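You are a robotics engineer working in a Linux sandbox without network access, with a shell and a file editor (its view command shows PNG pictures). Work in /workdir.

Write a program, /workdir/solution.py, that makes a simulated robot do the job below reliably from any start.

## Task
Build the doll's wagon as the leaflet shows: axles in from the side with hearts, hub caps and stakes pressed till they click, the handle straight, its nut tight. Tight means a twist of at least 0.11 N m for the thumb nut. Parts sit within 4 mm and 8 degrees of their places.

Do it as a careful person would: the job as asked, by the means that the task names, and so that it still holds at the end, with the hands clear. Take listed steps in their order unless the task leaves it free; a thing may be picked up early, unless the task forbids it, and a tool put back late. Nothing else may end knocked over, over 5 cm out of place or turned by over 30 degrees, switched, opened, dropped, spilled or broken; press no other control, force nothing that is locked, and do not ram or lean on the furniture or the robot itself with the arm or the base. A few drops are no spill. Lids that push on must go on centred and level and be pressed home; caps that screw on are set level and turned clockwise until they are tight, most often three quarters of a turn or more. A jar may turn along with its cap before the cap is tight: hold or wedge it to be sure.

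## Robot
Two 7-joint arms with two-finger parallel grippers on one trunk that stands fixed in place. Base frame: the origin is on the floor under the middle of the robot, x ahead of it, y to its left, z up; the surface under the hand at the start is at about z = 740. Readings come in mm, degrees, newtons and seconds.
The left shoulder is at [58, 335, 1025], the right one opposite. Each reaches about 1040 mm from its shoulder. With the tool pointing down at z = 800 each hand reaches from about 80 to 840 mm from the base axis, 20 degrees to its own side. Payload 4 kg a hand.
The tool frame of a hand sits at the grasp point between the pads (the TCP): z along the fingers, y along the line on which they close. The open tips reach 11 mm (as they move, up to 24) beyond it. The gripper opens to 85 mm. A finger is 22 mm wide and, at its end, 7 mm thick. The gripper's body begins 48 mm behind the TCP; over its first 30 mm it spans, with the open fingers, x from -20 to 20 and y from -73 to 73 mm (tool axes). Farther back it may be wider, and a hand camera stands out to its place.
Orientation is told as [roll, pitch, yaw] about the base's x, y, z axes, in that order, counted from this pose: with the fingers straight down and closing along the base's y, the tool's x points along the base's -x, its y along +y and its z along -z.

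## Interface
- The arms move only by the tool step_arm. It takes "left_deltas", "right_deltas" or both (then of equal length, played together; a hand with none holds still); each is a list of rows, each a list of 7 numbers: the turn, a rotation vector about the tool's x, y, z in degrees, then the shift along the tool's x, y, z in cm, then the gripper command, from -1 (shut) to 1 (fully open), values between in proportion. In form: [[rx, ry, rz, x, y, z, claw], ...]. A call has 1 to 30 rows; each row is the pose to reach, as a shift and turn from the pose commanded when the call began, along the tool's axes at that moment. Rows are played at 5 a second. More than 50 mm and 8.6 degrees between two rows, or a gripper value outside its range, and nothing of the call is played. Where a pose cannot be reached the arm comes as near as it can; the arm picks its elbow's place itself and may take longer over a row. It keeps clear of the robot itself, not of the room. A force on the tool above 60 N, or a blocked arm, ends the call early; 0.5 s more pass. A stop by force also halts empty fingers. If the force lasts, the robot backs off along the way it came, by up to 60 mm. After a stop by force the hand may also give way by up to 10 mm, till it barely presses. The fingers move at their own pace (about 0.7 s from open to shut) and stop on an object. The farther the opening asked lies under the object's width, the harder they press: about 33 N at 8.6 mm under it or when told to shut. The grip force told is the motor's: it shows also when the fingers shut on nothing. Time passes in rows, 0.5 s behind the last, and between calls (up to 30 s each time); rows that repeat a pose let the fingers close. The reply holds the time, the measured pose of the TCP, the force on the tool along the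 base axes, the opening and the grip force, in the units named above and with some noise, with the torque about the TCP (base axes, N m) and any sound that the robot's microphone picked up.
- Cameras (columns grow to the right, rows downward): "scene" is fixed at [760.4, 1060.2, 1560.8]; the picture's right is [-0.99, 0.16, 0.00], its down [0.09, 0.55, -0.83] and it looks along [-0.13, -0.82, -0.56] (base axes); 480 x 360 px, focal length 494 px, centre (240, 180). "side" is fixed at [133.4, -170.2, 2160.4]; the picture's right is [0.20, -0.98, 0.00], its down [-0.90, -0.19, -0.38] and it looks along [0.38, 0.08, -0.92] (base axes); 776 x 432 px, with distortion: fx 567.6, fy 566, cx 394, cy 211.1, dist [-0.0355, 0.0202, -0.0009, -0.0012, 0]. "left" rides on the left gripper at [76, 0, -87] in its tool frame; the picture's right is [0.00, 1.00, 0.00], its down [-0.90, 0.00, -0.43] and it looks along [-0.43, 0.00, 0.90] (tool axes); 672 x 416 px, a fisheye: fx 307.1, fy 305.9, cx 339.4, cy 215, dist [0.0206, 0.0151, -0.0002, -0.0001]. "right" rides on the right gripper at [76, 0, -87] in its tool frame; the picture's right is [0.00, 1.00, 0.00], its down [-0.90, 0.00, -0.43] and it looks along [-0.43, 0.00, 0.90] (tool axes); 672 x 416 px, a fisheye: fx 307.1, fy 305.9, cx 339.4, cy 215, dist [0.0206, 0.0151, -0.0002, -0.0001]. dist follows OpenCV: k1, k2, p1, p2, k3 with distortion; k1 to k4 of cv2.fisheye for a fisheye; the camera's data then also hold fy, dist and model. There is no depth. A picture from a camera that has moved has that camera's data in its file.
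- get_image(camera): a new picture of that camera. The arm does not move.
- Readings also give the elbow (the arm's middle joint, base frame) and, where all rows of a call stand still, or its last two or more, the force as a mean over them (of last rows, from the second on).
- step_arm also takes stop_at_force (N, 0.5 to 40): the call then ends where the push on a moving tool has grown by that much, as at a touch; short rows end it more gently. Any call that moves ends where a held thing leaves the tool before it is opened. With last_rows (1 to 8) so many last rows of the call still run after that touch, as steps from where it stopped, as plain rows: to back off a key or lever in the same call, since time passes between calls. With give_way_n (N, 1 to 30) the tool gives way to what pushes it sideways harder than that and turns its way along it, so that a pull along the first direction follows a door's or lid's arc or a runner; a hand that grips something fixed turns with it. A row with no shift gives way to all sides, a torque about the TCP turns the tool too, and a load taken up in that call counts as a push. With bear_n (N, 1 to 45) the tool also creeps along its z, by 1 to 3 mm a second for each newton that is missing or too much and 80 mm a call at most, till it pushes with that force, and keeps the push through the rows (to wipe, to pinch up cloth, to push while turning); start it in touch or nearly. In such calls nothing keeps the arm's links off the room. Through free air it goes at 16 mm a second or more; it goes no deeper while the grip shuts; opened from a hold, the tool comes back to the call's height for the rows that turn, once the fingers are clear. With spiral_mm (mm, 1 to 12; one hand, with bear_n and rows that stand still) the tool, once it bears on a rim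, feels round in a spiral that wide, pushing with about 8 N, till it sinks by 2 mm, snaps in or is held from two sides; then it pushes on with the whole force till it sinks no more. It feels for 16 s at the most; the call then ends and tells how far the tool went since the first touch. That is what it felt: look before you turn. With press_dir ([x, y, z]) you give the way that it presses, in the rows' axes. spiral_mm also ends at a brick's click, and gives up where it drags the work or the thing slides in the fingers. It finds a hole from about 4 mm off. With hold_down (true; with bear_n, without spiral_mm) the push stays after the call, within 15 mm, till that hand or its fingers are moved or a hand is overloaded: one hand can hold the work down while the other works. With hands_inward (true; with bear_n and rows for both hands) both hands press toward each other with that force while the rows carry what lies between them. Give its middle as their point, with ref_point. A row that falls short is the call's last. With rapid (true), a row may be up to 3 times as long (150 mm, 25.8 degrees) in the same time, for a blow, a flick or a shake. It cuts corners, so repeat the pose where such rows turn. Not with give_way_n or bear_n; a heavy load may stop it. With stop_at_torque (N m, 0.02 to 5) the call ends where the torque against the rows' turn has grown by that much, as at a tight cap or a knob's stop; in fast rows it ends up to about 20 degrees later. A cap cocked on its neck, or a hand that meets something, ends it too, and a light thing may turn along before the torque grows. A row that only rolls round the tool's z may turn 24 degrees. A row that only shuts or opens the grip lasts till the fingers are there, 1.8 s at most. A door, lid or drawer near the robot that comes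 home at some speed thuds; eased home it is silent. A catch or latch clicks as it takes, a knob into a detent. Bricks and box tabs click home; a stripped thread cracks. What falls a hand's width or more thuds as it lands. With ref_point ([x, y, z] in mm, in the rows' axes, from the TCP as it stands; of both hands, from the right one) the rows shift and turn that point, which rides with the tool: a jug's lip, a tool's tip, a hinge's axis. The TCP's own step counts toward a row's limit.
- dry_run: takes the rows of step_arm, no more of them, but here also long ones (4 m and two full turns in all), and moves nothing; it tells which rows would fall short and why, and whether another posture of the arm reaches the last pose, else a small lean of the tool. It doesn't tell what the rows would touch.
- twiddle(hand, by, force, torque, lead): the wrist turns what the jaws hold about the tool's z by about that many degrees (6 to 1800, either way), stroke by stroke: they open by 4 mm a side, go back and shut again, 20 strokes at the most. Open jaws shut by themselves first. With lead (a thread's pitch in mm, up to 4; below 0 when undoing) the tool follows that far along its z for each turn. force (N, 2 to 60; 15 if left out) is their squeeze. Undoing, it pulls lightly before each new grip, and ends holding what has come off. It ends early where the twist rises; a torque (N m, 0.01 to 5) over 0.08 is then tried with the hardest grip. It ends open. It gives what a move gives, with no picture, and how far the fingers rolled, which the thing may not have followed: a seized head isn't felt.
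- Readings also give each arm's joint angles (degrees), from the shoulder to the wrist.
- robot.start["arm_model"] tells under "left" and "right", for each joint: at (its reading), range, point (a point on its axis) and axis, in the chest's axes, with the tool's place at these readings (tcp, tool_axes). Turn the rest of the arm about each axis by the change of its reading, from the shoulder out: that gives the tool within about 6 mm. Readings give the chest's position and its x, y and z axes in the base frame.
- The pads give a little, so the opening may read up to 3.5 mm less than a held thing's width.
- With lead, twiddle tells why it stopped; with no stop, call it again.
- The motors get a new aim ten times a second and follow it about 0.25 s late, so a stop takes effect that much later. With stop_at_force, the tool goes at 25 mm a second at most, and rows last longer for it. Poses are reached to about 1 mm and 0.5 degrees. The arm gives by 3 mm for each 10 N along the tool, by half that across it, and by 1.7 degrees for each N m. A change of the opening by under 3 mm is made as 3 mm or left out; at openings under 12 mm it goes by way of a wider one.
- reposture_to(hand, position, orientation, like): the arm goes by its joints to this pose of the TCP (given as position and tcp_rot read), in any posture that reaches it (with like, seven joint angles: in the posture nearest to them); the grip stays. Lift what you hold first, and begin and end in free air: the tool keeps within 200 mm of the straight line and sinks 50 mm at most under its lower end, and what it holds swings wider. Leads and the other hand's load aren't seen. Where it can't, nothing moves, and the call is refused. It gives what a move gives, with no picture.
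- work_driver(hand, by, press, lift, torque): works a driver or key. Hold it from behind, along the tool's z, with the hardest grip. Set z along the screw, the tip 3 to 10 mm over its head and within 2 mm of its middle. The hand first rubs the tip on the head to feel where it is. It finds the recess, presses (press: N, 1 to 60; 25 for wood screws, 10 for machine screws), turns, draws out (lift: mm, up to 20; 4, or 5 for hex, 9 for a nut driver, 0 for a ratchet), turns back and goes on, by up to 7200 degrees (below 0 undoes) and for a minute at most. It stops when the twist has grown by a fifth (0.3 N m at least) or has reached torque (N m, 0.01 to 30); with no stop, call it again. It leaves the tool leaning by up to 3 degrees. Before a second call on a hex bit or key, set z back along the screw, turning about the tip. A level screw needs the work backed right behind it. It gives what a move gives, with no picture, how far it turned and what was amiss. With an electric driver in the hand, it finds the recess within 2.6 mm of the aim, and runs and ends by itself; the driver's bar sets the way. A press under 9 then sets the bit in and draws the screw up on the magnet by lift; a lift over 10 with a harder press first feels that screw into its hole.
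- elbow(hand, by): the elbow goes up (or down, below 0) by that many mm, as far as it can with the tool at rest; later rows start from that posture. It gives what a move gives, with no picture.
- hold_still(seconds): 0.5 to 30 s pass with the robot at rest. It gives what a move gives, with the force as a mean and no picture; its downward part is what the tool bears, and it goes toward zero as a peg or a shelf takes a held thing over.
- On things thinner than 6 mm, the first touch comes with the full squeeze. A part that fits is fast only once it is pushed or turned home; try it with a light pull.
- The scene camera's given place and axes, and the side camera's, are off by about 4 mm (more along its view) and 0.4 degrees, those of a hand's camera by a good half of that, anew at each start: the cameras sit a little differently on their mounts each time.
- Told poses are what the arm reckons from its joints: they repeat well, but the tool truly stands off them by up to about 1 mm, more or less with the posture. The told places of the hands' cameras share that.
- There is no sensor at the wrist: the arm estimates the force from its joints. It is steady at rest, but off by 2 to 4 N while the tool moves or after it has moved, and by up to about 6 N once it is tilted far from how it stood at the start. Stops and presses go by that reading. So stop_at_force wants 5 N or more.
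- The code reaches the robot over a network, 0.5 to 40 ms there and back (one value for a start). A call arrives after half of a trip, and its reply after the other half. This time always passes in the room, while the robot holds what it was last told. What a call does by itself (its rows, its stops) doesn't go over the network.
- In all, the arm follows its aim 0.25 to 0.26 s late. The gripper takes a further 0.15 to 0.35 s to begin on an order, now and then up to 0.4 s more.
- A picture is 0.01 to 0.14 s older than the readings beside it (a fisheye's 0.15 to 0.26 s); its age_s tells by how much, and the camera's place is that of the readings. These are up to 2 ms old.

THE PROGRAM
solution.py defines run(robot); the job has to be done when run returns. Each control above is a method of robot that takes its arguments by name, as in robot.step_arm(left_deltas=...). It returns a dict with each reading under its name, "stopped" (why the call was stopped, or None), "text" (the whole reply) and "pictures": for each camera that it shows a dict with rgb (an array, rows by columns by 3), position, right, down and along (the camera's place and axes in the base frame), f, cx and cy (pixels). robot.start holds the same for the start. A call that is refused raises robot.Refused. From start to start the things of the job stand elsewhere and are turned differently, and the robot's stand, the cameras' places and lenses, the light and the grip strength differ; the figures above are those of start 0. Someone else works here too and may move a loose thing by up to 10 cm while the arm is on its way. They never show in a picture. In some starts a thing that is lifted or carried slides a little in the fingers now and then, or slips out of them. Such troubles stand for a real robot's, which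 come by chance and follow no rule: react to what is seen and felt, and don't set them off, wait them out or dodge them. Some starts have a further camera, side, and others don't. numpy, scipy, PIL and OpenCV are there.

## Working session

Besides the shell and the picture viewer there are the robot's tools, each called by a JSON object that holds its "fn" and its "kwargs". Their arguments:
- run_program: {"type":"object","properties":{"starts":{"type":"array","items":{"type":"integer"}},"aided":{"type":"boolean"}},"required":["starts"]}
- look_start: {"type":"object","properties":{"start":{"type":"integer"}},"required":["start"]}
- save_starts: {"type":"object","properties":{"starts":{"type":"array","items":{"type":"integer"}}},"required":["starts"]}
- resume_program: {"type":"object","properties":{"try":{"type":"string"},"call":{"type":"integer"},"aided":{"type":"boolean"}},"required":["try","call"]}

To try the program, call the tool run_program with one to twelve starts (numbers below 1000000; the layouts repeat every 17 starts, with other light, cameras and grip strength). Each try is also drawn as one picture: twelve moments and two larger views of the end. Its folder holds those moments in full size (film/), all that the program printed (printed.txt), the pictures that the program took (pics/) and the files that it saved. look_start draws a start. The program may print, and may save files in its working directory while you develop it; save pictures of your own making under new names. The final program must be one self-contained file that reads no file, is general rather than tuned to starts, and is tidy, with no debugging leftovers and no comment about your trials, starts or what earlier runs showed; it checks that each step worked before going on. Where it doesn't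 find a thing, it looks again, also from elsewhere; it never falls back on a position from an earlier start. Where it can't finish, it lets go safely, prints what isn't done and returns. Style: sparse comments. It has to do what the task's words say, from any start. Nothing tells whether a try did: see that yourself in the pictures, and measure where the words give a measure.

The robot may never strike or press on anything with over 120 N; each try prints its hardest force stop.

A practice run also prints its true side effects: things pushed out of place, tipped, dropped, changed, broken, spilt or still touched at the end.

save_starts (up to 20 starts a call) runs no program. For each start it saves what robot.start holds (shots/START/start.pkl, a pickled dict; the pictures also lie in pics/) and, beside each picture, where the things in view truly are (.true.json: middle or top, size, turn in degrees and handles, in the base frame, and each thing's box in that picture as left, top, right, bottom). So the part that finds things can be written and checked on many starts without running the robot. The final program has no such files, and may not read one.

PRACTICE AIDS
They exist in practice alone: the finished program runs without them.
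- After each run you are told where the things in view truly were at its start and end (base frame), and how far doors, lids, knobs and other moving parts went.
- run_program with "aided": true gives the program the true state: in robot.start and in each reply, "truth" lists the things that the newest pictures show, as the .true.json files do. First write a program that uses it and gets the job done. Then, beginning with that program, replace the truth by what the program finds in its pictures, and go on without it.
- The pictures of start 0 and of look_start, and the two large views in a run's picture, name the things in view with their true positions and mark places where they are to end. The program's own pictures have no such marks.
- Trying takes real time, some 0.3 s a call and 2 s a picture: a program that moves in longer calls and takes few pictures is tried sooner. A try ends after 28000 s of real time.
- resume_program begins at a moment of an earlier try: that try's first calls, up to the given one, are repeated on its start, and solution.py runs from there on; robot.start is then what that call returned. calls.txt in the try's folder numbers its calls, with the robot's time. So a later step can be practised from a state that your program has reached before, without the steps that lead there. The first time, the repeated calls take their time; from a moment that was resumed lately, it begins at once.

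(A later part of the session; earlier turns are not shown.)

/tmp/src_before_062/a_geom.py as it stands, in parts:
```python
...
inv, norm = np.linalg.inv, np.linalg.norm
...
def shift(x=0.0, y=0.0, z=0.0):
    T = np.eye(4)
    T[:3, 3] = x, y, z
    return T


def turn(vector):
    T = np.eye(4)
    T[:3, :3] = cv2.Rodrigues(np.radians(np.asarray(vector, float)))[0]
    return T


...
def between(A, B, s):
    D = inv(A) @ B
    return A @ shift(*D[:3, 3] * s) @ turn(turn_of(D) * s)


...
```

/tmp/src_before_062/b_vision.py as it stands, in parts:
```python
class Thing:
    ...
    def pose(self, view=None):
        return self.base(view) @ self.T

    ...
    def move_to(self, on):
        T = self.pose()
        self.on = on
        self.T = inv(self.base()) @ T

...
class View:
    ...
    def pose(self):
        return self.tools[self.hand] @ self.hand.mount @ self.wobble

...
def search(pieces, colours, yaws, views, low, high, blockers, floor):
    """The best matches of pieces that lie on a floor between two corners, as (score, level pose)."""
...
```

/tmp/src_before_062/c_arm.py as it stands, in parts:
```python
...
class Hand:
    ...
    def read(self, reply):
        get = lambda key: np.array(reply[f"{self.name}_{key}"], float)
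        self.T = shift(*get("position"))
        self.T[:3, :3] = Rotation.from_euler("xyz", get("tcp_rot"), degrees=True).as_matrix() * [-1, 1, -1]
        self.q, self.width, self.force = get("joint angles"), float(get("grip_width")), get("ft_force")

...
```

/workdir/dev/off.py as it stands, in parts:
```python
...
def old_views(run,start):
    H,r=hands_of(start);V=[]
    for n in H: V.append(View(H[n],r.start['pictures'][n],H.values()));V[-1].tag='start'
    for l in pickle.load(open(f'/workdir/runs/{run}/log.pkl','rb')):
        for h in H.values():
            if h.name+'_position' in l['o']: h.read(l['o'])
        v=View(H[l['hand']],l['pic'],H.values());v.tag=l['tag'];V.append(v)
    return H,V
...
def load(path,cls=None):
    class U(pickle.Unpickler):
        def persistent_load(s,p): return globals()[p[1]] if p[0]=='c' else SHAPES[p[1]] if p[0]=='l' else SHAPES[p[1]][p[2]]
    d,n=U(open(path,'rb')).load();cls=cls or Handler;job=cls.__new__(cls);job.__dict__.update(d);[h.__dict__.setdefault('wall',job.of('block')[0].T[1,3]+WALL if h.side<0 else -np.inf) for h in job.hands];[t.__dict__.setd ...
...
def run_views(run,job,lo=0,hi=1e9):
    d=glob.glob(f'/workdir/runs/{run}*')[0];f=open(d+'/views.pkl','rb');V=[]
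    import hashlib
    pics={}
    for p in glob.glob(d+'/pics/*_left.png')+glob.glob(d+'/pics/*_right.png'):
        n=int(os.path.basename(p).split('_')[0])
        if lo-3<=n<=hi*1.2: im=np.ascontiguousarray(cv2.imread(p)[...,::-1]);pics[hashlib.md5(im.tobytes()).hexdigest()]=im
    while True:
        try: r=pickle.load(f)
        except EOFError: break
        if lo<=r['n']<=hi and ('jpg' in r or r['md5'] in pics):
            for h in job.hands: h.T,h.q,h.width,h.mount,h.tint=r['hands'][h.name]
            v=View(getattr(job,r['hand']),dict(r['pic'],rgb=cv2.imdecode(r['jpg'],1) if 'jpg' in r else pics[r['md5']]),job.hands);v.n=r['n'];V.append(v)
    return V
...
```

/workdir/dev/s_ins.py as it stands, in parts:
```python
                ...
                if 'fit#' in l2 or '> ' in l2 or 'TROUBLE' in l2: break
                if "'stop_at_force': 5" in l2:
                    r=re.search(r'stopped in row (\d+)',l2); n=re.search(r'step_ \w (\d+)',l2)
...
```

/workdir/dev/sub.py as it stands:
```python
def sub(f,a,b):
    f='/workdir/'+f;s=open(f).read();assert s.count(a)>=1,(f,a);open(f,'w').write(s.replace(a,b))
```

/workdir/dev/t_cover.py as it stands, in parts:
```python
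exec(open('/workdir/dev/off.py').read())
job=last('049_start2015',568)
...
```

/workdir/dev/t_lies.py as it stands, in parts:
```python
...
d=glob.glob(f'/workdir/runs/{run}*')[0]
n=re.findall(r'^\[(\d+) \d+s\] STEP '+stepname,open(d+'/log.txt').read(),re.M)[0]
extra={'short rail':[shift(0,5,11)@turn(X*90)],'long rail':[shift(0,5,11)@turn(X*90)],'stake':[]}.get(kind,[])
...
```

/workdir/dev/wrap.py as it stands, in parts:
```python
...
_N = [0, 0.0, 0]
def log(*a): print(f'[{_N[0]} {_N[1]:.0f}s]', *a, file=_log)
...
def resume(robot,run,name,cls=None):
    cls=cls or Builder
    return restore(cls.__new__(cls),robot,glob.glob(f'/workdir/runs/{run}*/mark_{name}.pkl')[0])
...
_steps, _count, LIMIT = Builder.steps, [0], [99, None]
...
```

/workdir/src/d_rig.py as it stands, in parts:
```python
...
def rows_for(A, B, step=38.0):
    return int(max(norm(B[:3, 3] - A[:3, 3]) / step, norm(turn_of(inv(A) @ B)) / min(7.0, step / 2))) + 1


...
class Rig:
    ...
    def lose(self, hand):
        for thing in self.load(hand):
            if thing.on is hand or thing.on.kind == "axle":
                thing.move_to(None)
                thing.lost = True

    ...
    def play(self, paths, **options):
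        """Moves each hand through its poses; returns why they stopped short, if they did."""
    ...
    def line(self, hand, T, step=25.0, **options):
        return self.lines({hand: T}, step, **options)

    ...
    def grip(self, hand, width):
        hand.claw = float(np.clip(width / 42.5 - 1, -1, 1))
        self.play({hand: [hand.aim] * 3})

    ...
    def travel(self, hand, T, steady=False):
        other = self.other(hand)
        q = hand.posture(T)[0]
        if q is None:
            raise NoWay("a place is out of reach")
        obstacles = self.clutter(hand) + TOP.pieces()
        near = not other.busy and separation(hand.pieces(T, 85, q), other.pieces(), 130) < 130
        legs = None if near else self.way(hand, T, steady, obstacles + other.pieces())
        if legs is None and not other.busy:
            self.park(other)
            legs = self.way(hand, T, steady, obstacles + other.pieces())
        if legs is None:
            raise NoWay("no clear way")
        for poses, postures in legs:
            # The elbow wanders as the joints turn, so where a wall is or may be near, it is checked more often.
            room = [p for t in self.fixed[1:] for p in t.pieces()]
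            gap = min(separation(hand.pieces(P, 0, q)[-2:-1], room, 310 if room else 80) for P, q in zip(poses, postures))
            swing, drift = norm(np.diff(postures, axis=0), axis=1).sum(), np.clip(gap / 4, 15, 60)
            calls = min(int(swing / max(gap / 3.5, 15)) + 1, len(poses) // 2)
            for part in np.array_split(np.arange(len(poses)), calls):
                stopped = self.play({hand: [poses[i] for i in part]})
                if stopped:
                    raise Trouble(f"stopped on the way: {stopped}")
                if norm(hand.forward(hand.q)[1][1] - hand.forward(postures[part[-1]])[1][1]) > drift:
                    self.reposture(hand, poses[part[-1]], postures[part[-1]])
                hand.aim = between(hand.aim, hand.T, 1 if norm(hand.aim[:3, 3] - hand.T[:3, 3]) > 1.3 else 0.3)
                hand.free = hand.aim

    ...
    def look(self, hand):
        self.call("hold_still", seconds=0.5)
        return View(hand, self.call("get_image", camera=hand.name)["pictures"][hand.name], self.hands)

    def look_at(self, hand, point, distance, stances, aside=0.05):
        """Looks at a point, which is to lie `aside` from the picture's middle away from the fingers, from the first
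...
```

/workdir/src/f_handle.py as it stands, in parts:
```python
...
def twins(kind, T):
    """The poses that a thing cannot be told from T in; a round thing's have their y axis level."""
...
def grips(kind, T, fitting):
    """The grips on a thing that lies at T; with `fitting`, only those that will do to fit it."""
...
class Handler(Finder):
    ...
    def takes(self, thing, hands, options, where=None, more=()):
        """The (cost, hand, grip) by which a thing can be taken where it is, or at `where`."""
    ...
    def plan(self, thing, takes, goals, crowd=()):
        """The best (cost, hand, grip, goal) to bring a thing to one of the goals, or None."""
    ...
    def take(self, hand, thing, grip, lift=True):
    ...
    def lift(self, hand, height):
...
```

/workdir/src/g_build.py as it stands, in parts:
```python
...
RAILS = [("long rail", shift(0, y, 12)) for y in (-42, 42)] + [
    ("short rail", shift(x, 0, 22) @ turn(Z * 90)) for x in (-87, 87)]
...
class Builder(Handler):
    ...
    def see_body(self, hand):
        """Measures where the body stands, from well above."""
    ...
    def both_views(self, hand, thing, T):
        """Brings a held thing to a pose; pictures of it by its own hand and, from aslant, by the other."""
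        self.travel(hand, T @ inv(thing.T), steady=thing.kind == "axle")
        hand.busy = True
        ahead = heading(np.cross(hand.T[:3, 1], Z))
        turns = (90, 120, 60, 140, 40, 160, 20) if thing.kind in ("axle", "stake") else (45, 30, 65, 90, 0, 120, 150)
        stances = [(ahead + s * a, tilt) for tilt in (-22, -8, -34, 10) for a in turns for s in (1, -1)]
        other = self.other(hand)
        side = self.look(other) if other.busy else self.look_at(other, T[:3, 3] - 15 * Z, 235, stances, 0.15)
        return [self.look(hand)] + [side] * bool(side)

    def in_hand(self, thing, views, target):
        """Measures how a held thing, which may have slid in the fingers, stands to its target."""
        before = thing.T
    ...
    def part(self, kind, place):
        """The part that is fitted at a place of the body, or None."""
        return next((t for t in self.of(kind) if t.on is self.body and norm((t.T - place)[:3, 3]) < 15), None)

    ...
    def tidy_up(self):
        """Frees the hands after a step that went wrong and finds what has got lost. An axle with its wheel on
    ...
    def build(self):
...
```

```bash
cd /workdir; cat > /tmp/a.py <<'E'
exec(open('/workdir/dev/off.py').read())
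import re,collections
rows=[]
for d in sorted(glob.glob('/workdir/runs/05[14579]*')+glob.glob('/workdir/runs/06[12]*')):
    L=open(d+'/log.txt').read().split('\n');R=[];f=open(d+'/views.pkl','rb')
    while True:
        try: r=pickle.load(f)
        except EOFError: break
        R.append((r['n'],r['hand'],np.array(r['pic']['position']),r['hands']))
    for i,l in enumerate(L):
        m=re.search(r'> insert (\w+) stake',l)
        if m:
            k=next(k for k in L[i::-1] if 'in_hand stake' in k);n=int(k[1:].split()[0])
            j=next(j for j in range(i,len(L)) if 'fit#' in L[j] or 'TROUBLE' in L[j])
            taps=sum("force': 5" in k for k in L[i:j])
            _,_,p,H=[r for r in R if r[0]<=n and r[1]!=m[1]][-1];T=H[m[1]][0]
            v=p-T[:3,3];side=abs(v@T[:3,1])/norm(v)
            rows.append((round(np.degrees(np.arcsin(side))),round(norm(v)),taps,'SLID' in k))
            if taps>2: print(d[-13:],rows[-1],re.sub(' +',' ',k)[:130])
rows=np.array(rows)
for lo,hi in ((0,15),(15,22),(22,30),(30,40),(40,90)):
    s=rows[(rows[:,0]>=lo)&(rows[:,0]<hi)]
    if len(s): print(lo,hi,len(s),'dist',s[:,1].mean().round(),'tapped',(s[:,2]>1).sum(),'slid',s[:,3].sum(),'tapped&slid',((s[:,2]>1)&(s[:,3]>0)).sum())
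E
python3 /tmp/a.py
```

```text
051_start2028 (27, 206, 6, True) [790 1468s] fit#100 in_hand stake 2 SLID final [-0.9 0. 0.4] q=0.73/0.82 gain 11 snug [-0.8 -0. 0.4] slid [-2.3 -0. 1.6] -3.1 was 
055_start2042 (28, 204, 3, True) [673 1253s] fit#82 in_hand stake 2 SLID final [1.3 0.2 0.3] q=0.72/0.83 gain 13 snug [ 0.7 0.2 -0.4] slid [ 3. 0.3 -2.3] 4.1 was n
057_start2049 (39, 204, 3, True) [680 1265s] fit#86 in_hand stake 2 SLID final [-0.6 0.1 0.3] q=0.89/0.97 gain 12 snug [-0.4 0.1 0.3] slid [-1.4 0.1 1.6] -2.2 was 
057_start2050 (38, 206, 3, True) [831 1570s] fit#114 in_hand stake 2 SLID final [-0.5 0.2 0.5] q=0.92/1.00 gain 12 snug [-0.7 0.1 0.7] slid [-2.2 0.1 2.7] -3.3 was
059_start2054 (39, 203, 6, False) [767 1348s] fit#97 in_hand stake 2 snug final [0. 0.5 0.5] q=0.73/0.78 gain 9 snug [0.2 0.4 0.5] slid [-0.7 0.5 2. ] -2.6 was now 
062_start2069 (28, 203, 5, True) [693 1340s] fit#89 in_hand stake 2 SLID final [-0.9 -0.1 0.3] q=0.81/0.89 gain 9 snug [-0.6 -0.1 0.4] slid [-1.8 -0.2 1.4] -1.8 wa
062_start2076 (39, 203, 6, False) [699 1296s] fit#82 in_hand stake 2 snug final [-0.8 -0.1 1. ] q=0.75/0.80 gain 8 snug [-0.9 -0. 0.9] slid [-3.2 0. 3.6] -3.3 was n
062_start2076 (39, 203, 9, True) [889 1593s] fit#106 in_hand stake 2 SLID final [ 0.7 -0. 1.8] q=0.85/0.92 gain 12 snug [ 0.2 -0.1 1.5] slid [-0.8 -0.2 4.3] -3.3 w
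0 15 20 dist 207.0 tapped 1 slid 2 tapped&slid 0
15 22 1 dist 205.0 tapped 0 slid 0 tapped&slid 0
22 30 107 dist 206.0 tapped 3 slid 6 tapped&slid 3
30 40 58 dist 208.0 tapped 8 slid 9 tapped&slid 3
40 90 6 dist 239.0 tapped 0 slid 3 tapped&slid 0
```

```bash
cd /workdir; python3 - <<'E'
exec(open('dev/sub.py').read())
G='src/g_build.py';F='src/f_handle.py';E='src/e_find.py';D='src/d_rig.py'
sub(G,'''        turns = (90, 120, 60, 140, 40, 160, 20) if thing.kind in ("axle", "stake") else (45, 30, 65, 90, 0, 120, 150)
        stances = [(ahead + s * a, tilt) for tilt in (-22, -8, -34, 10) for a in turns for s in (1, -1)]
        other = self.other(hand)
        side = self.look(other) if other.busy else self.look_at(other, T[:3, 3] - 15 * Z, 235, stances, 0.15)
''','''        turns = (90, 120, 60, 140, 40, 160, 20) if thing.kind in ("axle", "stake") else (45, 30, 65, 90, 0, 120, 150)
        stances = [(ahead + s * a, tilt) for tilt in (-22, -8, -34, 10) for a in turns for s in (1, -1)]
        other, spot = self.other(hand), T[:3, 3] - 15 * Z
        side = self.look(other) if other.busy else None
        if not side and len(self.load(thing)) > 1:
            side = self.look_at(other, spot, 235, stances[:6], 0.15)
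        side = side or self.look_at(other, spot, 235, stances, 0.15)
''')
sub(D,'''                stopped = self.play({hand: [poses[i] for i in part]})
''','''                halfway = [between(hand.aim, poses[part[0]], 0.5)] * (rows_for(hand.aim, poses[part[0]], 48) > 1)
                stopped = self.play({hand: halfway + [poses[i] for i in part]})
''')
E
cat > dev/y3.py <<'E'
LIMIT[:] = 8, None
@guarded
def run(robot):
    job = resume(robot, '062_start2074', '1317')
    job.troubles=0
    job.build(); print('left:', [x[0] for x in _steps(job)][:2], round(_N[1]))
    # test: drop the rear short rail on the deck beside a long rail
    for where in (shift(0,19,4), shift(10,-17,4)@turn(Z*3)):
        r=job.part('short rail',RAILS[2][1]); r.move_to(None); job.see_body(job.right)
        tk=list(job.takes(r,job.hands,grips(r.kind,r.pose(),True)))
        c=job.plan(r,tk,[job.body.pose()@shift(0,0,40)@P for P in twins(r.kind,where)])
        _,h,g,goal=c; job.take(h,r,g); T=goal@inv(r.T); job.travel(h,T); job.line(h,shift(0,0,-15)@T,4)
        log('INJ drop'); job.grip(h,27); job.lose(h); job.lift(h,60); job.tidy_up()
        job.failures={}; job.build(); print('left:', [x[0] for x in _steps(job)][:2], round(_N[1]))
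E
./build.sh dev/y3.py; W=200 ./mk 0 3
```

```text
2372 solution.py
{'axles': (490, -110, 0), 'wheels': (490, -150, 180), 'upright': (480, -160, 80)}
last check: HIT right wheel -5 ['attempt2186', 'inspect2113'] [0, 1] [417. -79. 804.]
last check: HIT right wheel -5 ['attempt2186', 'inspect2113'] [0, 1] [ 396. -201.  804.]
0 left 0 relays 6 sim 1867 cpu 46
{'axles': (490, -150, 10), 'wheels': (490, -130, 180), 'upright': (500, -140, 80)}
last check: HIT right wheel -5 ['attempt2186', 'inspect2113'] [0, 1] [437. -59. 804.]
last check: HIT right wheel -5 ['attempt2186', 'inspect2113'] [0, 1] [ 416. -181.  804.]
3 left 0 relays 4 sim 1966 cpu 34
```

{"fn": "resume_program", "kwargs": {"try": "062_start2074", "call": 1317}}

```text
start 2074: the program crashed; ended at 4085 s after 757 calls; force stops 0; side effects: wg side is still touched; picture: runs/064_start2074/film.png
truly, at the start (base frame, mm): doll wagon body middle [614.0, -65.0, 768.0], turned 93.0 degrees; wagon axle middle [657.0, 260.0, 761.0], turned -174.0 degrees; wagon wheel middle [468.0, 244.0, 774.0], turned -74.0 degrees; wagon wheel middle [491.0, 168.0, 774.0], turned -74.0 degrees; wagon axle middle [701.0, 264.0, 761.0], turned -174.0 degrees; wagon wheel middle [522.0, 260.0, 774.0], turned -74.0 degrees; wagon wheel middle [544.0, 183.0, 774.0], turned -74.0 degrees; long side rail middle [481.0, -10.0, 745.0], turned 82.0 degrees; short end rail middle [764.0, -351.0, 745.0], turned 170.0 degrees; long side rail middle [535.0, -422.0, 745.0], turned 41.0 degrees; short end rail middle [796.0, -465.0, 745.0], turned 66.0 degrees; wagon handle middle [627.0, -285.0, 744.0], turned -21.0 degrees; hub cap middle [792.0, 281.0, 746.0], turned -40.0 degrees; hub cap middle [789.0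, 204.0, 746.0], turned 96.0 degrees; corner stake middle [659.0, 120.0, 748.0], turned -23.0 degrees; corner stake middle [495.0, -133.0, 748.0], turned -82.0 degrees
truly, at the end (base frame, mm): doll wagon body middle [548.0, -123.0, 782.0], turned 79.0 degrees; wagon axle middle [530.0, -219.0, 767.0], turned 79.0 degrees; wagon wheel middle [591.0, -230.0, 768.0], turned 79.0 degrees; wagon wheel middle [465.0, -206.0, 768.0], turned -101.0 degrees; wagon axle middle [555.0, -98.0, 767.0], turned 79.0 degrees; wagon wheel middle [614.0, -110.0, 768.0], turned 79.0 degrees; wagon wheel middle [491.0, -86.0, 768.0], turned -101.0 degrees; long side rail middle [501.0, -150.0, 827.0], turned 79.0 degrees; short end rail middle [548.0, -143.0, 815.0], turned 79.0 degrees; long side rail middle [583.0, -167.0, 827.0], turned -101.0 degrees; short end rail middle [558.0, -73.0, 837.0], turned -11.0 degrees; wagon handle middle [577.0, 21.0, 784.0], turned 78.0 degrees; hub cap middle [478.0, -83.0, 767.0], turned -101.0 degrees; hub cap middle [452.0, -204.0, 767.0], turned -103.0 degrees; corner stake middle [484.0, -236.0, 826.0], turned -67.0 degrees; corner stake middle [517.0, -65.0, 826.0], turned -177.0 degrees
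thumb nut: something slipped from the left hand
thumb nut: something slipped from the left hand
left: [] 3268
left: [] 3463
rear rail: the fingers met something at the short rail
rear rail: the fingers met something at the short rail
rear rail: the fingers met something at the short rail
rear rail: the fingers met something at the short rail
rear rail: the fingers met something at the short rail
Traceback (most recent call last):
  File "solution.py", line 2296, in run
    try: f(robot)
         ~^^^^^^^
  File "solution.py", line 2372, in run
    job.failures={}; job.build(); print('left:', [x[0] for x in _steps(job)][:2], round(_N[1]))
                     ~~~~~~~~~^^
  File "solution.py", line 2180, in build
    trouble = self.attempt(self.tidy_up)
  File "solution.py", line 2337, in _att
    t = _attempt(action, *a)
  File "solution.py", line 2186, in attempt
    action(*arguments)
    ~~~~~~^^^^^^^^^^^^
  File "solution.py", line 2332, in _tidied
    if self.troubles > LIMIT[0]: raise Halt('troubles')
                                 ^^^^^^^^^^^^^^^^^^^^^^
<run_path>.Halt: troubles
```

```bash
cd /workdir; SKIP="doubt.*ok\|sits\|see_body.*ok\|tidy_up" H=75 W=135 ./tr 064 1317 1800 ; grep -h MARK runs/064*/log.txt | sed -n '1p;$p'
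```

```text
1317 STEP thumb nut
1323 fit#206 see_handle handle on body q=0.80 ok moved [-0.9 0.3 -1.6] [ 0.1 2.9 -1. ] 
1331 > locate nut [ 368.4 -107.6 823.1]
1342 fit#207 doubt body q=0.28 FAIL moved [-0.7 -0.7 -0. ] [ 0. -0. -0.1] 
1342 fit#208 recognise body ok moved [ 1.7 8.9 -0.3] at [361. -56.9 781.8] 
1342 fit#209 recognise nut ok propped moved [-6.4 16.5 -0.5] at [362. -91.1 822.6] 
1342 > take left nut [362. -91.1 822.6] slant 59 at [-26.3 -0. 4. ] open 31 pen 1.3
1348 fit#211 reach nut on - q=0.57 ok moved [ 0. 0.4 -0. ] [ 0. 0. -3.5] 
1353 > set_down left nut [362. -91. 882.7]
1354 step_ l 6 [363.6 -88.9 910.9] w 0.0 F [ 0.1 -0.4 -1. ]   row 1 the held thing left the tool; the commanded pose is now the measure
1354 TROUBLE something slipped from the left hand travel:849 play:751
1360 > locate nut [361.4 -91.2 883.9]
1371 fit#214 recognise nut ok propped moved [-23.8 -39.7 -60.7] at [ 337.6 -130.9 823.2] 
1371 STEP thumb nut
1376 fit#216 see_handle handle on body q=0.81 ok moved [-0.7 -0.2 -1.8] [-0. 2.4 -1.2] 
1383 > locate nut [ 337.6 -130.9 823.2]
1395 fit#218 recognise nut ok propped moved [ 5. -5.8 -0.4] at [ 342.7 -136.8 822.8] 
1395 > take left nut [ 342.7 -136.8 822.8] slant 53 at [25.8 0. 1.1] open 31 pen 1.6
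1403 fit#220 reach nut on - q=0.74 ok moved [ 0.5 1.2 -0. ] [-0. -0. 0.7] 
1408 > set_down left nut [ 343.3 -135.7 883.1]
1421 > locate nut [ 490. -208.5 751.5]
1432 fit#222 recognise nut ok moved [-0.2 1.7 -3.9] at [ 489.8 -206.8 747.6] 
1436 > take left nut [ 489.8 -206.8 747.6] slant 176 at [ 1. 1.5 31.1] open 38 pen 0.2
1442 fit#228 doubt body q=0.34 FAIL moved [0.1 0.3 0. ] [-0. 0. -0.] 
1442 fit#229 recognise body FAIL moved [0. 0. 0.] at [358.6 -58.3 781.8] 
1442 fit#230 reach nut on - q=1.00 ok moved [ 0.6 -0.1 0. ] [ 0. 0. -2.5] 
1447 > set_down left nut [ 490.5 -207.4 807.7]
1449 step_ l 7 [ 507.4 -190.7 817.1] w 0.0 F [0.6 2.8 1.6]   row 6 the held thing left the tool; the commanded pose is now the measured
1449 TROUBLE something slipped from the left hand travel:849 play:751
1456 > locate nut [ 508.9 -190.7 793.9]
1468 fit#233 recognise nut ok moved [ -2.4 -2.7 -45.8] at [ 506.4 -193.5 748.1] 
1468 STEP thumb nut
1473 fit#235 see_handle handle on body q=0.81 ok moved [-0.5 -0.5 -1.7] [ 0.3 2.8 -0.7] 
1479 > take left nut [ 506.4 -193.5 748.1] slant 7 at [ 2.4 0.2 -12. ] open 38 pen 0.0
1486 fit#242 reach nut on - q=0.82 ok moved [-0.2 0.2 -0. ] [0. 0. 0.2] 
1491 > set_down left nut [ 506.7 -193.6 807.4]
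1500 fit#243 leave nut on - q=0.95 ok moved [ 0.5 -0.5 0. ] [-0. 0. 0.] 
1500 > take right nut [ 510.5 -169. 746.9] slant 180 at [ 0. -0. 31.1] open 38 pen 0.0
1508 fit#245 reach nut on - q=0.84 ok moved [-0.4 0.3 0. ] [-0. 0. -3.2] 
1521 fit#246 reach handle on body q=0.93 ok moved [-3.5 -1.6 2.3] [ 0.1 1. -0.5] 
1526 > present right nut [ 509.9 -169. 807. ]
1537 fit#248 in_hand nut 2 snug final [-0.1 0.1 -1.1] q=0.83/0.84 gain 3 snug [-0.3 0.1 0.2] slid [-0.9 0.1 0.4] -2.1 was now 
1540 > screw nut [377.7 47.7 802.8]
1613 STEP last check
1617 fit#251 recognise body ok moved [-0. 0. -0.] at [357.6 -54.3 781.8] 
1652 > take left short rail [ 339.2 -175.9 836.7] slant 180 at [-0. 0. 25.9] open 36 pen 0.0
1660 fit#260 reach short rail on - q=0.93 ok moved [ 2.4 -0.2 0. ] [ 0. 0. -0.3] 
1669 INJ drop
1676 > locate short rail [336. -87. 844.1]
1688 fit#263 recognise short rail ok propped moved [ 9.4 -1.5 -23.6] at [345.4 -88.5 820.5] 
1688 STEP rear rail
1688 > take left short rail [345.4 -88.5 820.5] slant 91 at [ 25.2 -27.5 5.4] open 24 pen 0.6
1694 fit#265 reach short rail on - q=0.98 ok moved [ 0. 0.7 -0. ] [ 0. 0. -0.1] 
1699 > set_down left short rail [346. -87.9 880.7]
1709 > locate short rail [569.6 -69.3 751.7]
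1720 fit#267 recognise short rail ok moved [ 1.7 3.6 -6.4] at [571.3 -65.7 745.4] 
1725 > take left short rail [571.3 -65.7 745.4] slant 177 at [-0. 1. 25.9] open 36 pen 0.1
1731 fit#273 reach short rail on - q=0.95 ok moved [ 0.5 -0.4 -0. ] [ 0. -0. -0.2] 
1736 > present left short rail [571.9 -65.9 804.8]
1747 fit#275 in_hand short rail 2 snug final [0. 0.3 0.5] q=0.87/0.87 gain -1 snug [-0.1 0.2 0.2] slid [-0.2 0.4 0.4] -0.0 was now 
1747 > insert left short rail [ 339.5 -176.2 874.4]
1750 step_ l 18 [ 341.8 -175.8 866.8] w 21.9 F [0.3 1.1 2.9] f5   row 13 FORCE
1766 > take left short rail [ 341.4 -176.5 836.7] slant 180 at [-0. -0. 25.9] open 36 pen 0.0
1774 fit#279 reach short rail on - q=0.97 ok moved [-1.2 -0.3 -0. ] [0. 0. 0.1] 
1782 INJ drop
1789 > locate short rail [373.5 -83.4 843. ]
1800 fit#282 recognise short rail ok propped moved [ -1.3 1.9 -28.1] at [372.2 -81.5 814.9] 
1800 STEP rear rail
[1317 2392s] MARK 1317 real 963 cpu 1
[2067 4070s] MARK 2067 real 2131 cpu 152
```

```bash
cd /workdir; ./lg 064 . 200 | awk '{n=substr($1,2)+0} (n>=1327 && n<=1331) || (n>=1380 && n<=1383)' | grep step_ | cut -c1-110; SKIP="doubt.*ok\|sits\|see_body.*ok\|tidy_up" H=24 W=135 ./tr 064 1800 1960; ./lg 064 . 200 | awk '{n=substr($1,2)+0} (n>=1803 && n<=1812)' | grep step_ | cut -c1-110
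```

```text
[1328 2418s] step_ l 6 [ 368.4 -107.5 865.5] w 0.0 F [0.8 1.5 2.4] 
[1329 2420s] step_ l 11 [ 369. -108.3 857.4] w 0.0 F [1.7 0.3 6.4] {'stop_at_force': 5} 
[1330 2424s] step_ l 14 [352.9 -83.1 857.7] w 0.0 F [-2.1 1.2 10.3] {'stop_at_force': 15} 
[1331 2426s] step_ l 8 [353.1 -81.6 913.3] w 0.0 F [2.1 1.8 0.8] 
[1380 2521s] step_ l 6 [ 337.7 -130.1 865.5] w 0.0 F [0.3 2.2 1.6] 
[1381 2524s] step_ l 11 [ 337.7 -130.8 857.7] w 0.0 F [-1.2 1.9 5.5] {'stop_at_force': 5} 
[1382 2526s] step_ l 9 [ 346.3 -144.6 858.3] w 0.0 F [0.5 1.2 7.7] {'stop_at_force': 15} 
[1383 2528s] step_ l 8 [ 345.3 -143.6 914.9] w 0.0 F [1.1 0.6 0.5] 
1800 fit#282 recognise short rail ok propped moved [ -1.3 1.9 -28.1] at [372.2 -81.5 814.9] 
1800 STEP rear rail
1810 > locate short rail [372.2 -81.5 814.9]
1821 fit#284 recognise short rail ok propped moved [-12.5 7.5 -0.4] at [359.6 -74. 814.5] 
1821 > take left short rail [359.6 -74. 814.5] slant 177 at [-0.1 1.1 25.9] open 36 pen 0.0
1830 fit#286 reach short rail on - q=0.99 ok moved [ 0.8 -0. 0. ] [ 0. -0. 0.] 
1833 step_ l 7 [360.8 -74.7 848.2] w 36.5 F [-0.5 -0.1 1.3] f12   row 7 FORCE
1833 TROUBLE the fingers met something at the short rail take:1333 reach:1321
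1840 > locate short rail [360.4 -74. 814.5]
1851 fit#289 recognise short rail ok propped moved [-0.2 -0.3 0.1] at [360.2 -74.3 814.6] 
1851 STEP rear rail
1851 > take left short rail [360.2 -74.3 814.6] slant 180 at [-0. -0.1 25.9] open 36 pen 0.0
1857 fit#291 reach short rail on - q=0.95 ok moved [0.3 0. 0. ] [ 0. 0. -0.1] 
1860 step_ l 7 [361. -74.9 848.3] w 36.5 F [0.9 2.7 5.3] f12   row 7 FORCE
1860 TROUBLE the fingers met something at the short rail take:1333 reach:1321
1867 > locate short rail [360.5 -74.3 814.6]
1877 fit#294 recognise short rail ok propped moved [ 0.1 -0.4 0. ] at [360.6 -74.7 814.7] 
1877 STEP rear rail
1877 > take right short rail [360.6 -74.7 814.7] slant 180 at [-0.1 -0. 25.9] open 36 pen 0.0
1884 fit#296 reach short rail on - q=0.94 ok moved [-0. -0. 0.] [-0. 0. 0.] 
1887 step_ r 7 [360.5 -74.4 848.2] w 35.9 F [ 0.3 -0.4 2.5] f12   row 7 FORCE
1887 TROUBLE the fingers met something at the short rail take:1333 reach:1321
1892 > locate short rail [360.5 -74.7 814.7]
1903 fit#299 recognise short rail FAIL propped moved [0. 0. 0.] at [360.5 -74.7 814.7] 
[1803 3575s] step_ r 6 [ 370. -360.1 999.7] w 0.0 F [ 2.9 -0.2 -0.5] 
[1804 3579s] step_ l 18 [478.6 255.3 969.9] w 0.0 F [-0.5 2. 3. ] 
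[1805 3583s] step_ l 18 [373.2 -81.7 910.6] w 0.0 F [0.5 1.2 1.1] 
[1807 3587s] step_ l 6 [371.9 -81.3 849.8] w 0.0 F [2.5 1.2 5.6] 
[1808 3590s] step_ l 11 [372.7 -81.9 843.1] w 0.0 F [0.8 0.8 7.9] {'stop_at_force': 5} 
[1809 3592s] step_ l 9 [362.1 -75.9 843.2] w 0.0 F [ 4.4 -0.3 8.5] {'stop_at_force': 15} 
[1810 3594s] step_ l 8 [359.2 -74.1 898.7] w 0.0 F [-0.4 1.3 0.5] 
[1811 3597s] step_ l 12 [467.7 253.8 961.6] w 0.0 F [0.2 0.2 0.2] 
[1812 3600s] step_ l 12 [329.4 499.7 999.6] w 0.0 F [-2.3 -0.3 -0.1] 
```

```bash
cd /workdir && wc -l src/*.py && cat build.sh && ls runs | tail -5
```

```text
   159 src/a_geom.py
   352 src/b_vision.py
   129 src/c_arm.py
   262 src/d_rig.py
   241 src/e_find.py
   418 src/f_handle.py
   628 src/g_build.py
    14 src/z_run.py
  2203 total
#!/bin/bash
cd /workdir
if [ -n "$1" ]; then cat src/[a-y]_*.py dev/wrap.py "$@" > solution.py; else cat src/[a-z]_*.py > solution.py; fi
python3 -m py_compile solution.py && wc -l solution.py
062_start2074
062_start2075
062_start2076
063_start2075
064_start2074
```

```bash
cd /workdir && cat src/c_arm.py
```

```text
# ---------------------------------------------------------------- arms

MOUNT = frame((76, 0, -87), (-0.4298, 0, 0.9029), Y)
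PALM = [box((-20, 20), (-38, 38), (-80, -62), "finger"), box((-60, -30), (-18, 18), (-126, -78), "finger"),
        lathe([(-142, 42), (-85, 44), (-72, 30)], "finger", sides=12),
        lathe([(-340, 48), (-142, 46)], "arm", sides=12),
        Solid([(x, y, z) for x, z in ((56, -88), (94, -70), (110, -104), (95, -190), (40, -205), (40, -130))
               for y in (-32, 32)])]
FINGERS = {}


def tip_of(width):
    """How far the finger tips reach beyond the TCP at an opening."""
    return np.sqrt(57.5 ** 2 - (width / 2 - 5.5) ** 2) - 33


def gripper(width):
    width = int(round(np.clip(width, 0, 85)))
    if width not in FINGERS:
        w, t = width / 2, tip_of(width)
        outlines = [(11, [(w, t), (w + 7.5, t), (w + 9, t - 37), (w, t - 37)]),
                    (13.5, [(w + 8, t - 25), (w + 31, t - 47), (w + 31, t - 57), (w + 1, t - 48)]),
                    (19.5, [(w + 2, t - 41), (w + 13, t - 41), (20, -80), (7, -80)]),
                    (9, [(w + 31, t - 49), (w + 20, t - 54), (30, -88), (62 + width / 12, -64 - width / 3.5)])]
        FINGERS[width] = [Solid([(x, s * y, z) for y, z in yz for x in (-half, half)], "finger")
                          for half, yz in outlines for s in (-1, 1)]
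    return FINGERS[width] + PALM


def spin(axis, degrees):
    return turn(axis * degrees)[:3, :3]


class Hand:
    def __init__(self, start, name):
        self.name = name
        self.side = 1 if name == "left" else -1
        self.mount, self.tint, self.wall = MOUNT, None, -np.inf
        self.claw, self.opening, self.held, self.busy = 1.0, 85.0, None, False
        model = start["arm_model"][name]
        chest = frame(start["chest position"], start["chest axes"][2], start["chest axes"][0])
        self.rest, self.limits = np.array(model["at"]), np.array(model["range"])
        self.points, self.axes = put(chest, model["point"]), unit(np.array(model["axis"]) @ chest[:3, :3].T)
        self.tool = chest @ frame(model["tcp"], model["tool_axes"][2], model["tool_axes"][0])
        straight, (self.shoulder, elbow, wrist) = self.forward(np.zeros(7))
        self.straight, self.stem = straight[:3, :3], norm(straight[:3, 3] - wrist)
        self.signs = np.sign([turn_of(self.forward(e)[0] @ inv(straight)).sum() for e in np.eye(7)])
        self.bones = elbow[2] - self.shoulder[2], wrist[2] - elbow[2]
        self.links = [lathe([(-30, r), (b + 30, r)], "arm", sides=10) for b, r in zip(self.bones, (85, 50))]
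        self.read(start)
        self.aim = self.free = self.T
        self.berth = shift(*((330, 500, 1000) if name == "left" else (370, -360, 1000)))
        T = self.berth @ turn(Y * 180)
        self.parked = self.pieces(T, 85, self.joints(T)) + [(lathe([(-210, 125), (20, 125)], "arm", sides=8), T)]

    def read(self, reply):
        get = lambda key: np.array(reply[f"{self.name}_{key}"], float)
        self.T = shift(*get("position"))
        self.T[:3, :3] = Rotation.from_euler("xyz", get("tcp_rot"), degrees=True).as_matrix() * [-1, 1, -1]
        self.q, self.width, self.force = get("joint angles"), float(get("grip_width")), get("ft_force")

    def pose(self, view=None):
        return view.tools[self] if view else self.T

    def span(self):
        return max(self.width, 42.5 * (self.claw + 1))

    def forward(self, q):
        """The tool's pose and the places of shoulder, elbow and wrist at these joint angles."""
        T, joints = np.eye(4), []
        for point, axis, by in zip(self.points, self.axes, q - self.rest):
            joints.append(put(T, point))
            T = T @ about(point, turn(axis * by))
        return T @ self.tool, joints[1::2]

    def joints(self, T, swivel=0.0, passes=2):
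        """Joint angles for a pose with the elbow up (swivelled inward by that much); None if out of reach."""
        wrist = aim = T[:3, 3] - self.stem * T[:3, 2]
        a, b = self.bones
        q = None
        for _ in range(passes):
            aim = aim if q is None else aim + wrist - self.forward(q)[1][2]
            line = aim - self.shoulder
            d = norm(line)
            if not 200 < d < a + b - 1:
                return None
            up = spin(line / d, self.side * swivel) @ unit(Z - line * line[2] / d ** 2)
            hinge = np.cross(up, line / d)
            upper = spin(hinge, -np.degrees(np.arccos((a * a + d * d - b * b) / (2 * a * d)))) @ line / d
            A = np.column_stack([np.cross(hinge, upper), hinge, upper])
            bend = angle(upper, line - a * upper)
            first, second = (Rotation.from_matrix(M).as_euler("ZYZ", degrees=True)
                             for M in (A, (A @ spin(Y, bend)).T @ T[:3, :3] @ self.straight.T))
            if abs(first[2]) > 100:
                first = wrap(first * [1, -1, 1] + [180, 0, 180])
            q = np.r_[first, bend, second] * self.signs
        return q

    def strain(self, q):
        """How awkward a posture is, or how near the wall its elbow: 0 is easy, 1 and more is not to be used."""
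        if q is None:
            return 9.0
        room = np.minimum(q - self.limits[:, 0], self.limits[:, 1] - q)
        elbow = self.shoulder[1] + self.bones[0] * np.sin(np.radians(q[:2] * self.signs[:2])).prod()
        return max(*(1 - (room - 4) / 20), (45 - q[5]) / 27, (38 - q[3]) / 20, (self.wall + 180 - elbow) / 80, 0)

    def posture(self, T, passes=2):
        """The easiest of a few postures for a pose, and its strain."""
        best = None, 9.0
        for swivel in (0, -20, 15):
            q = self.joints(T, swivel, passes)
            cost = self.strain(q) + abs(swivel) / 60
            if cost < best[1]:
                best = q, cost
            if q is None or best[1] < 0.3:
                break
        return best

    def pieces(self, T=None, width=None, q=None):
        """The gripper and, where the joint angles are known, the arm."""
        if T is None:
            T, q = self.T, self.q
        pieces = [(s, T) for s in gripper(self.width if width is None else width)]
        if q is not None:
            joints = self.forward(q)[1]
            pieces += [(s, frame(a, b - a, X + 0.1 * Y)) for s, a, b in zip(self.links, joints, joints[1:])]
        return pieces
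```

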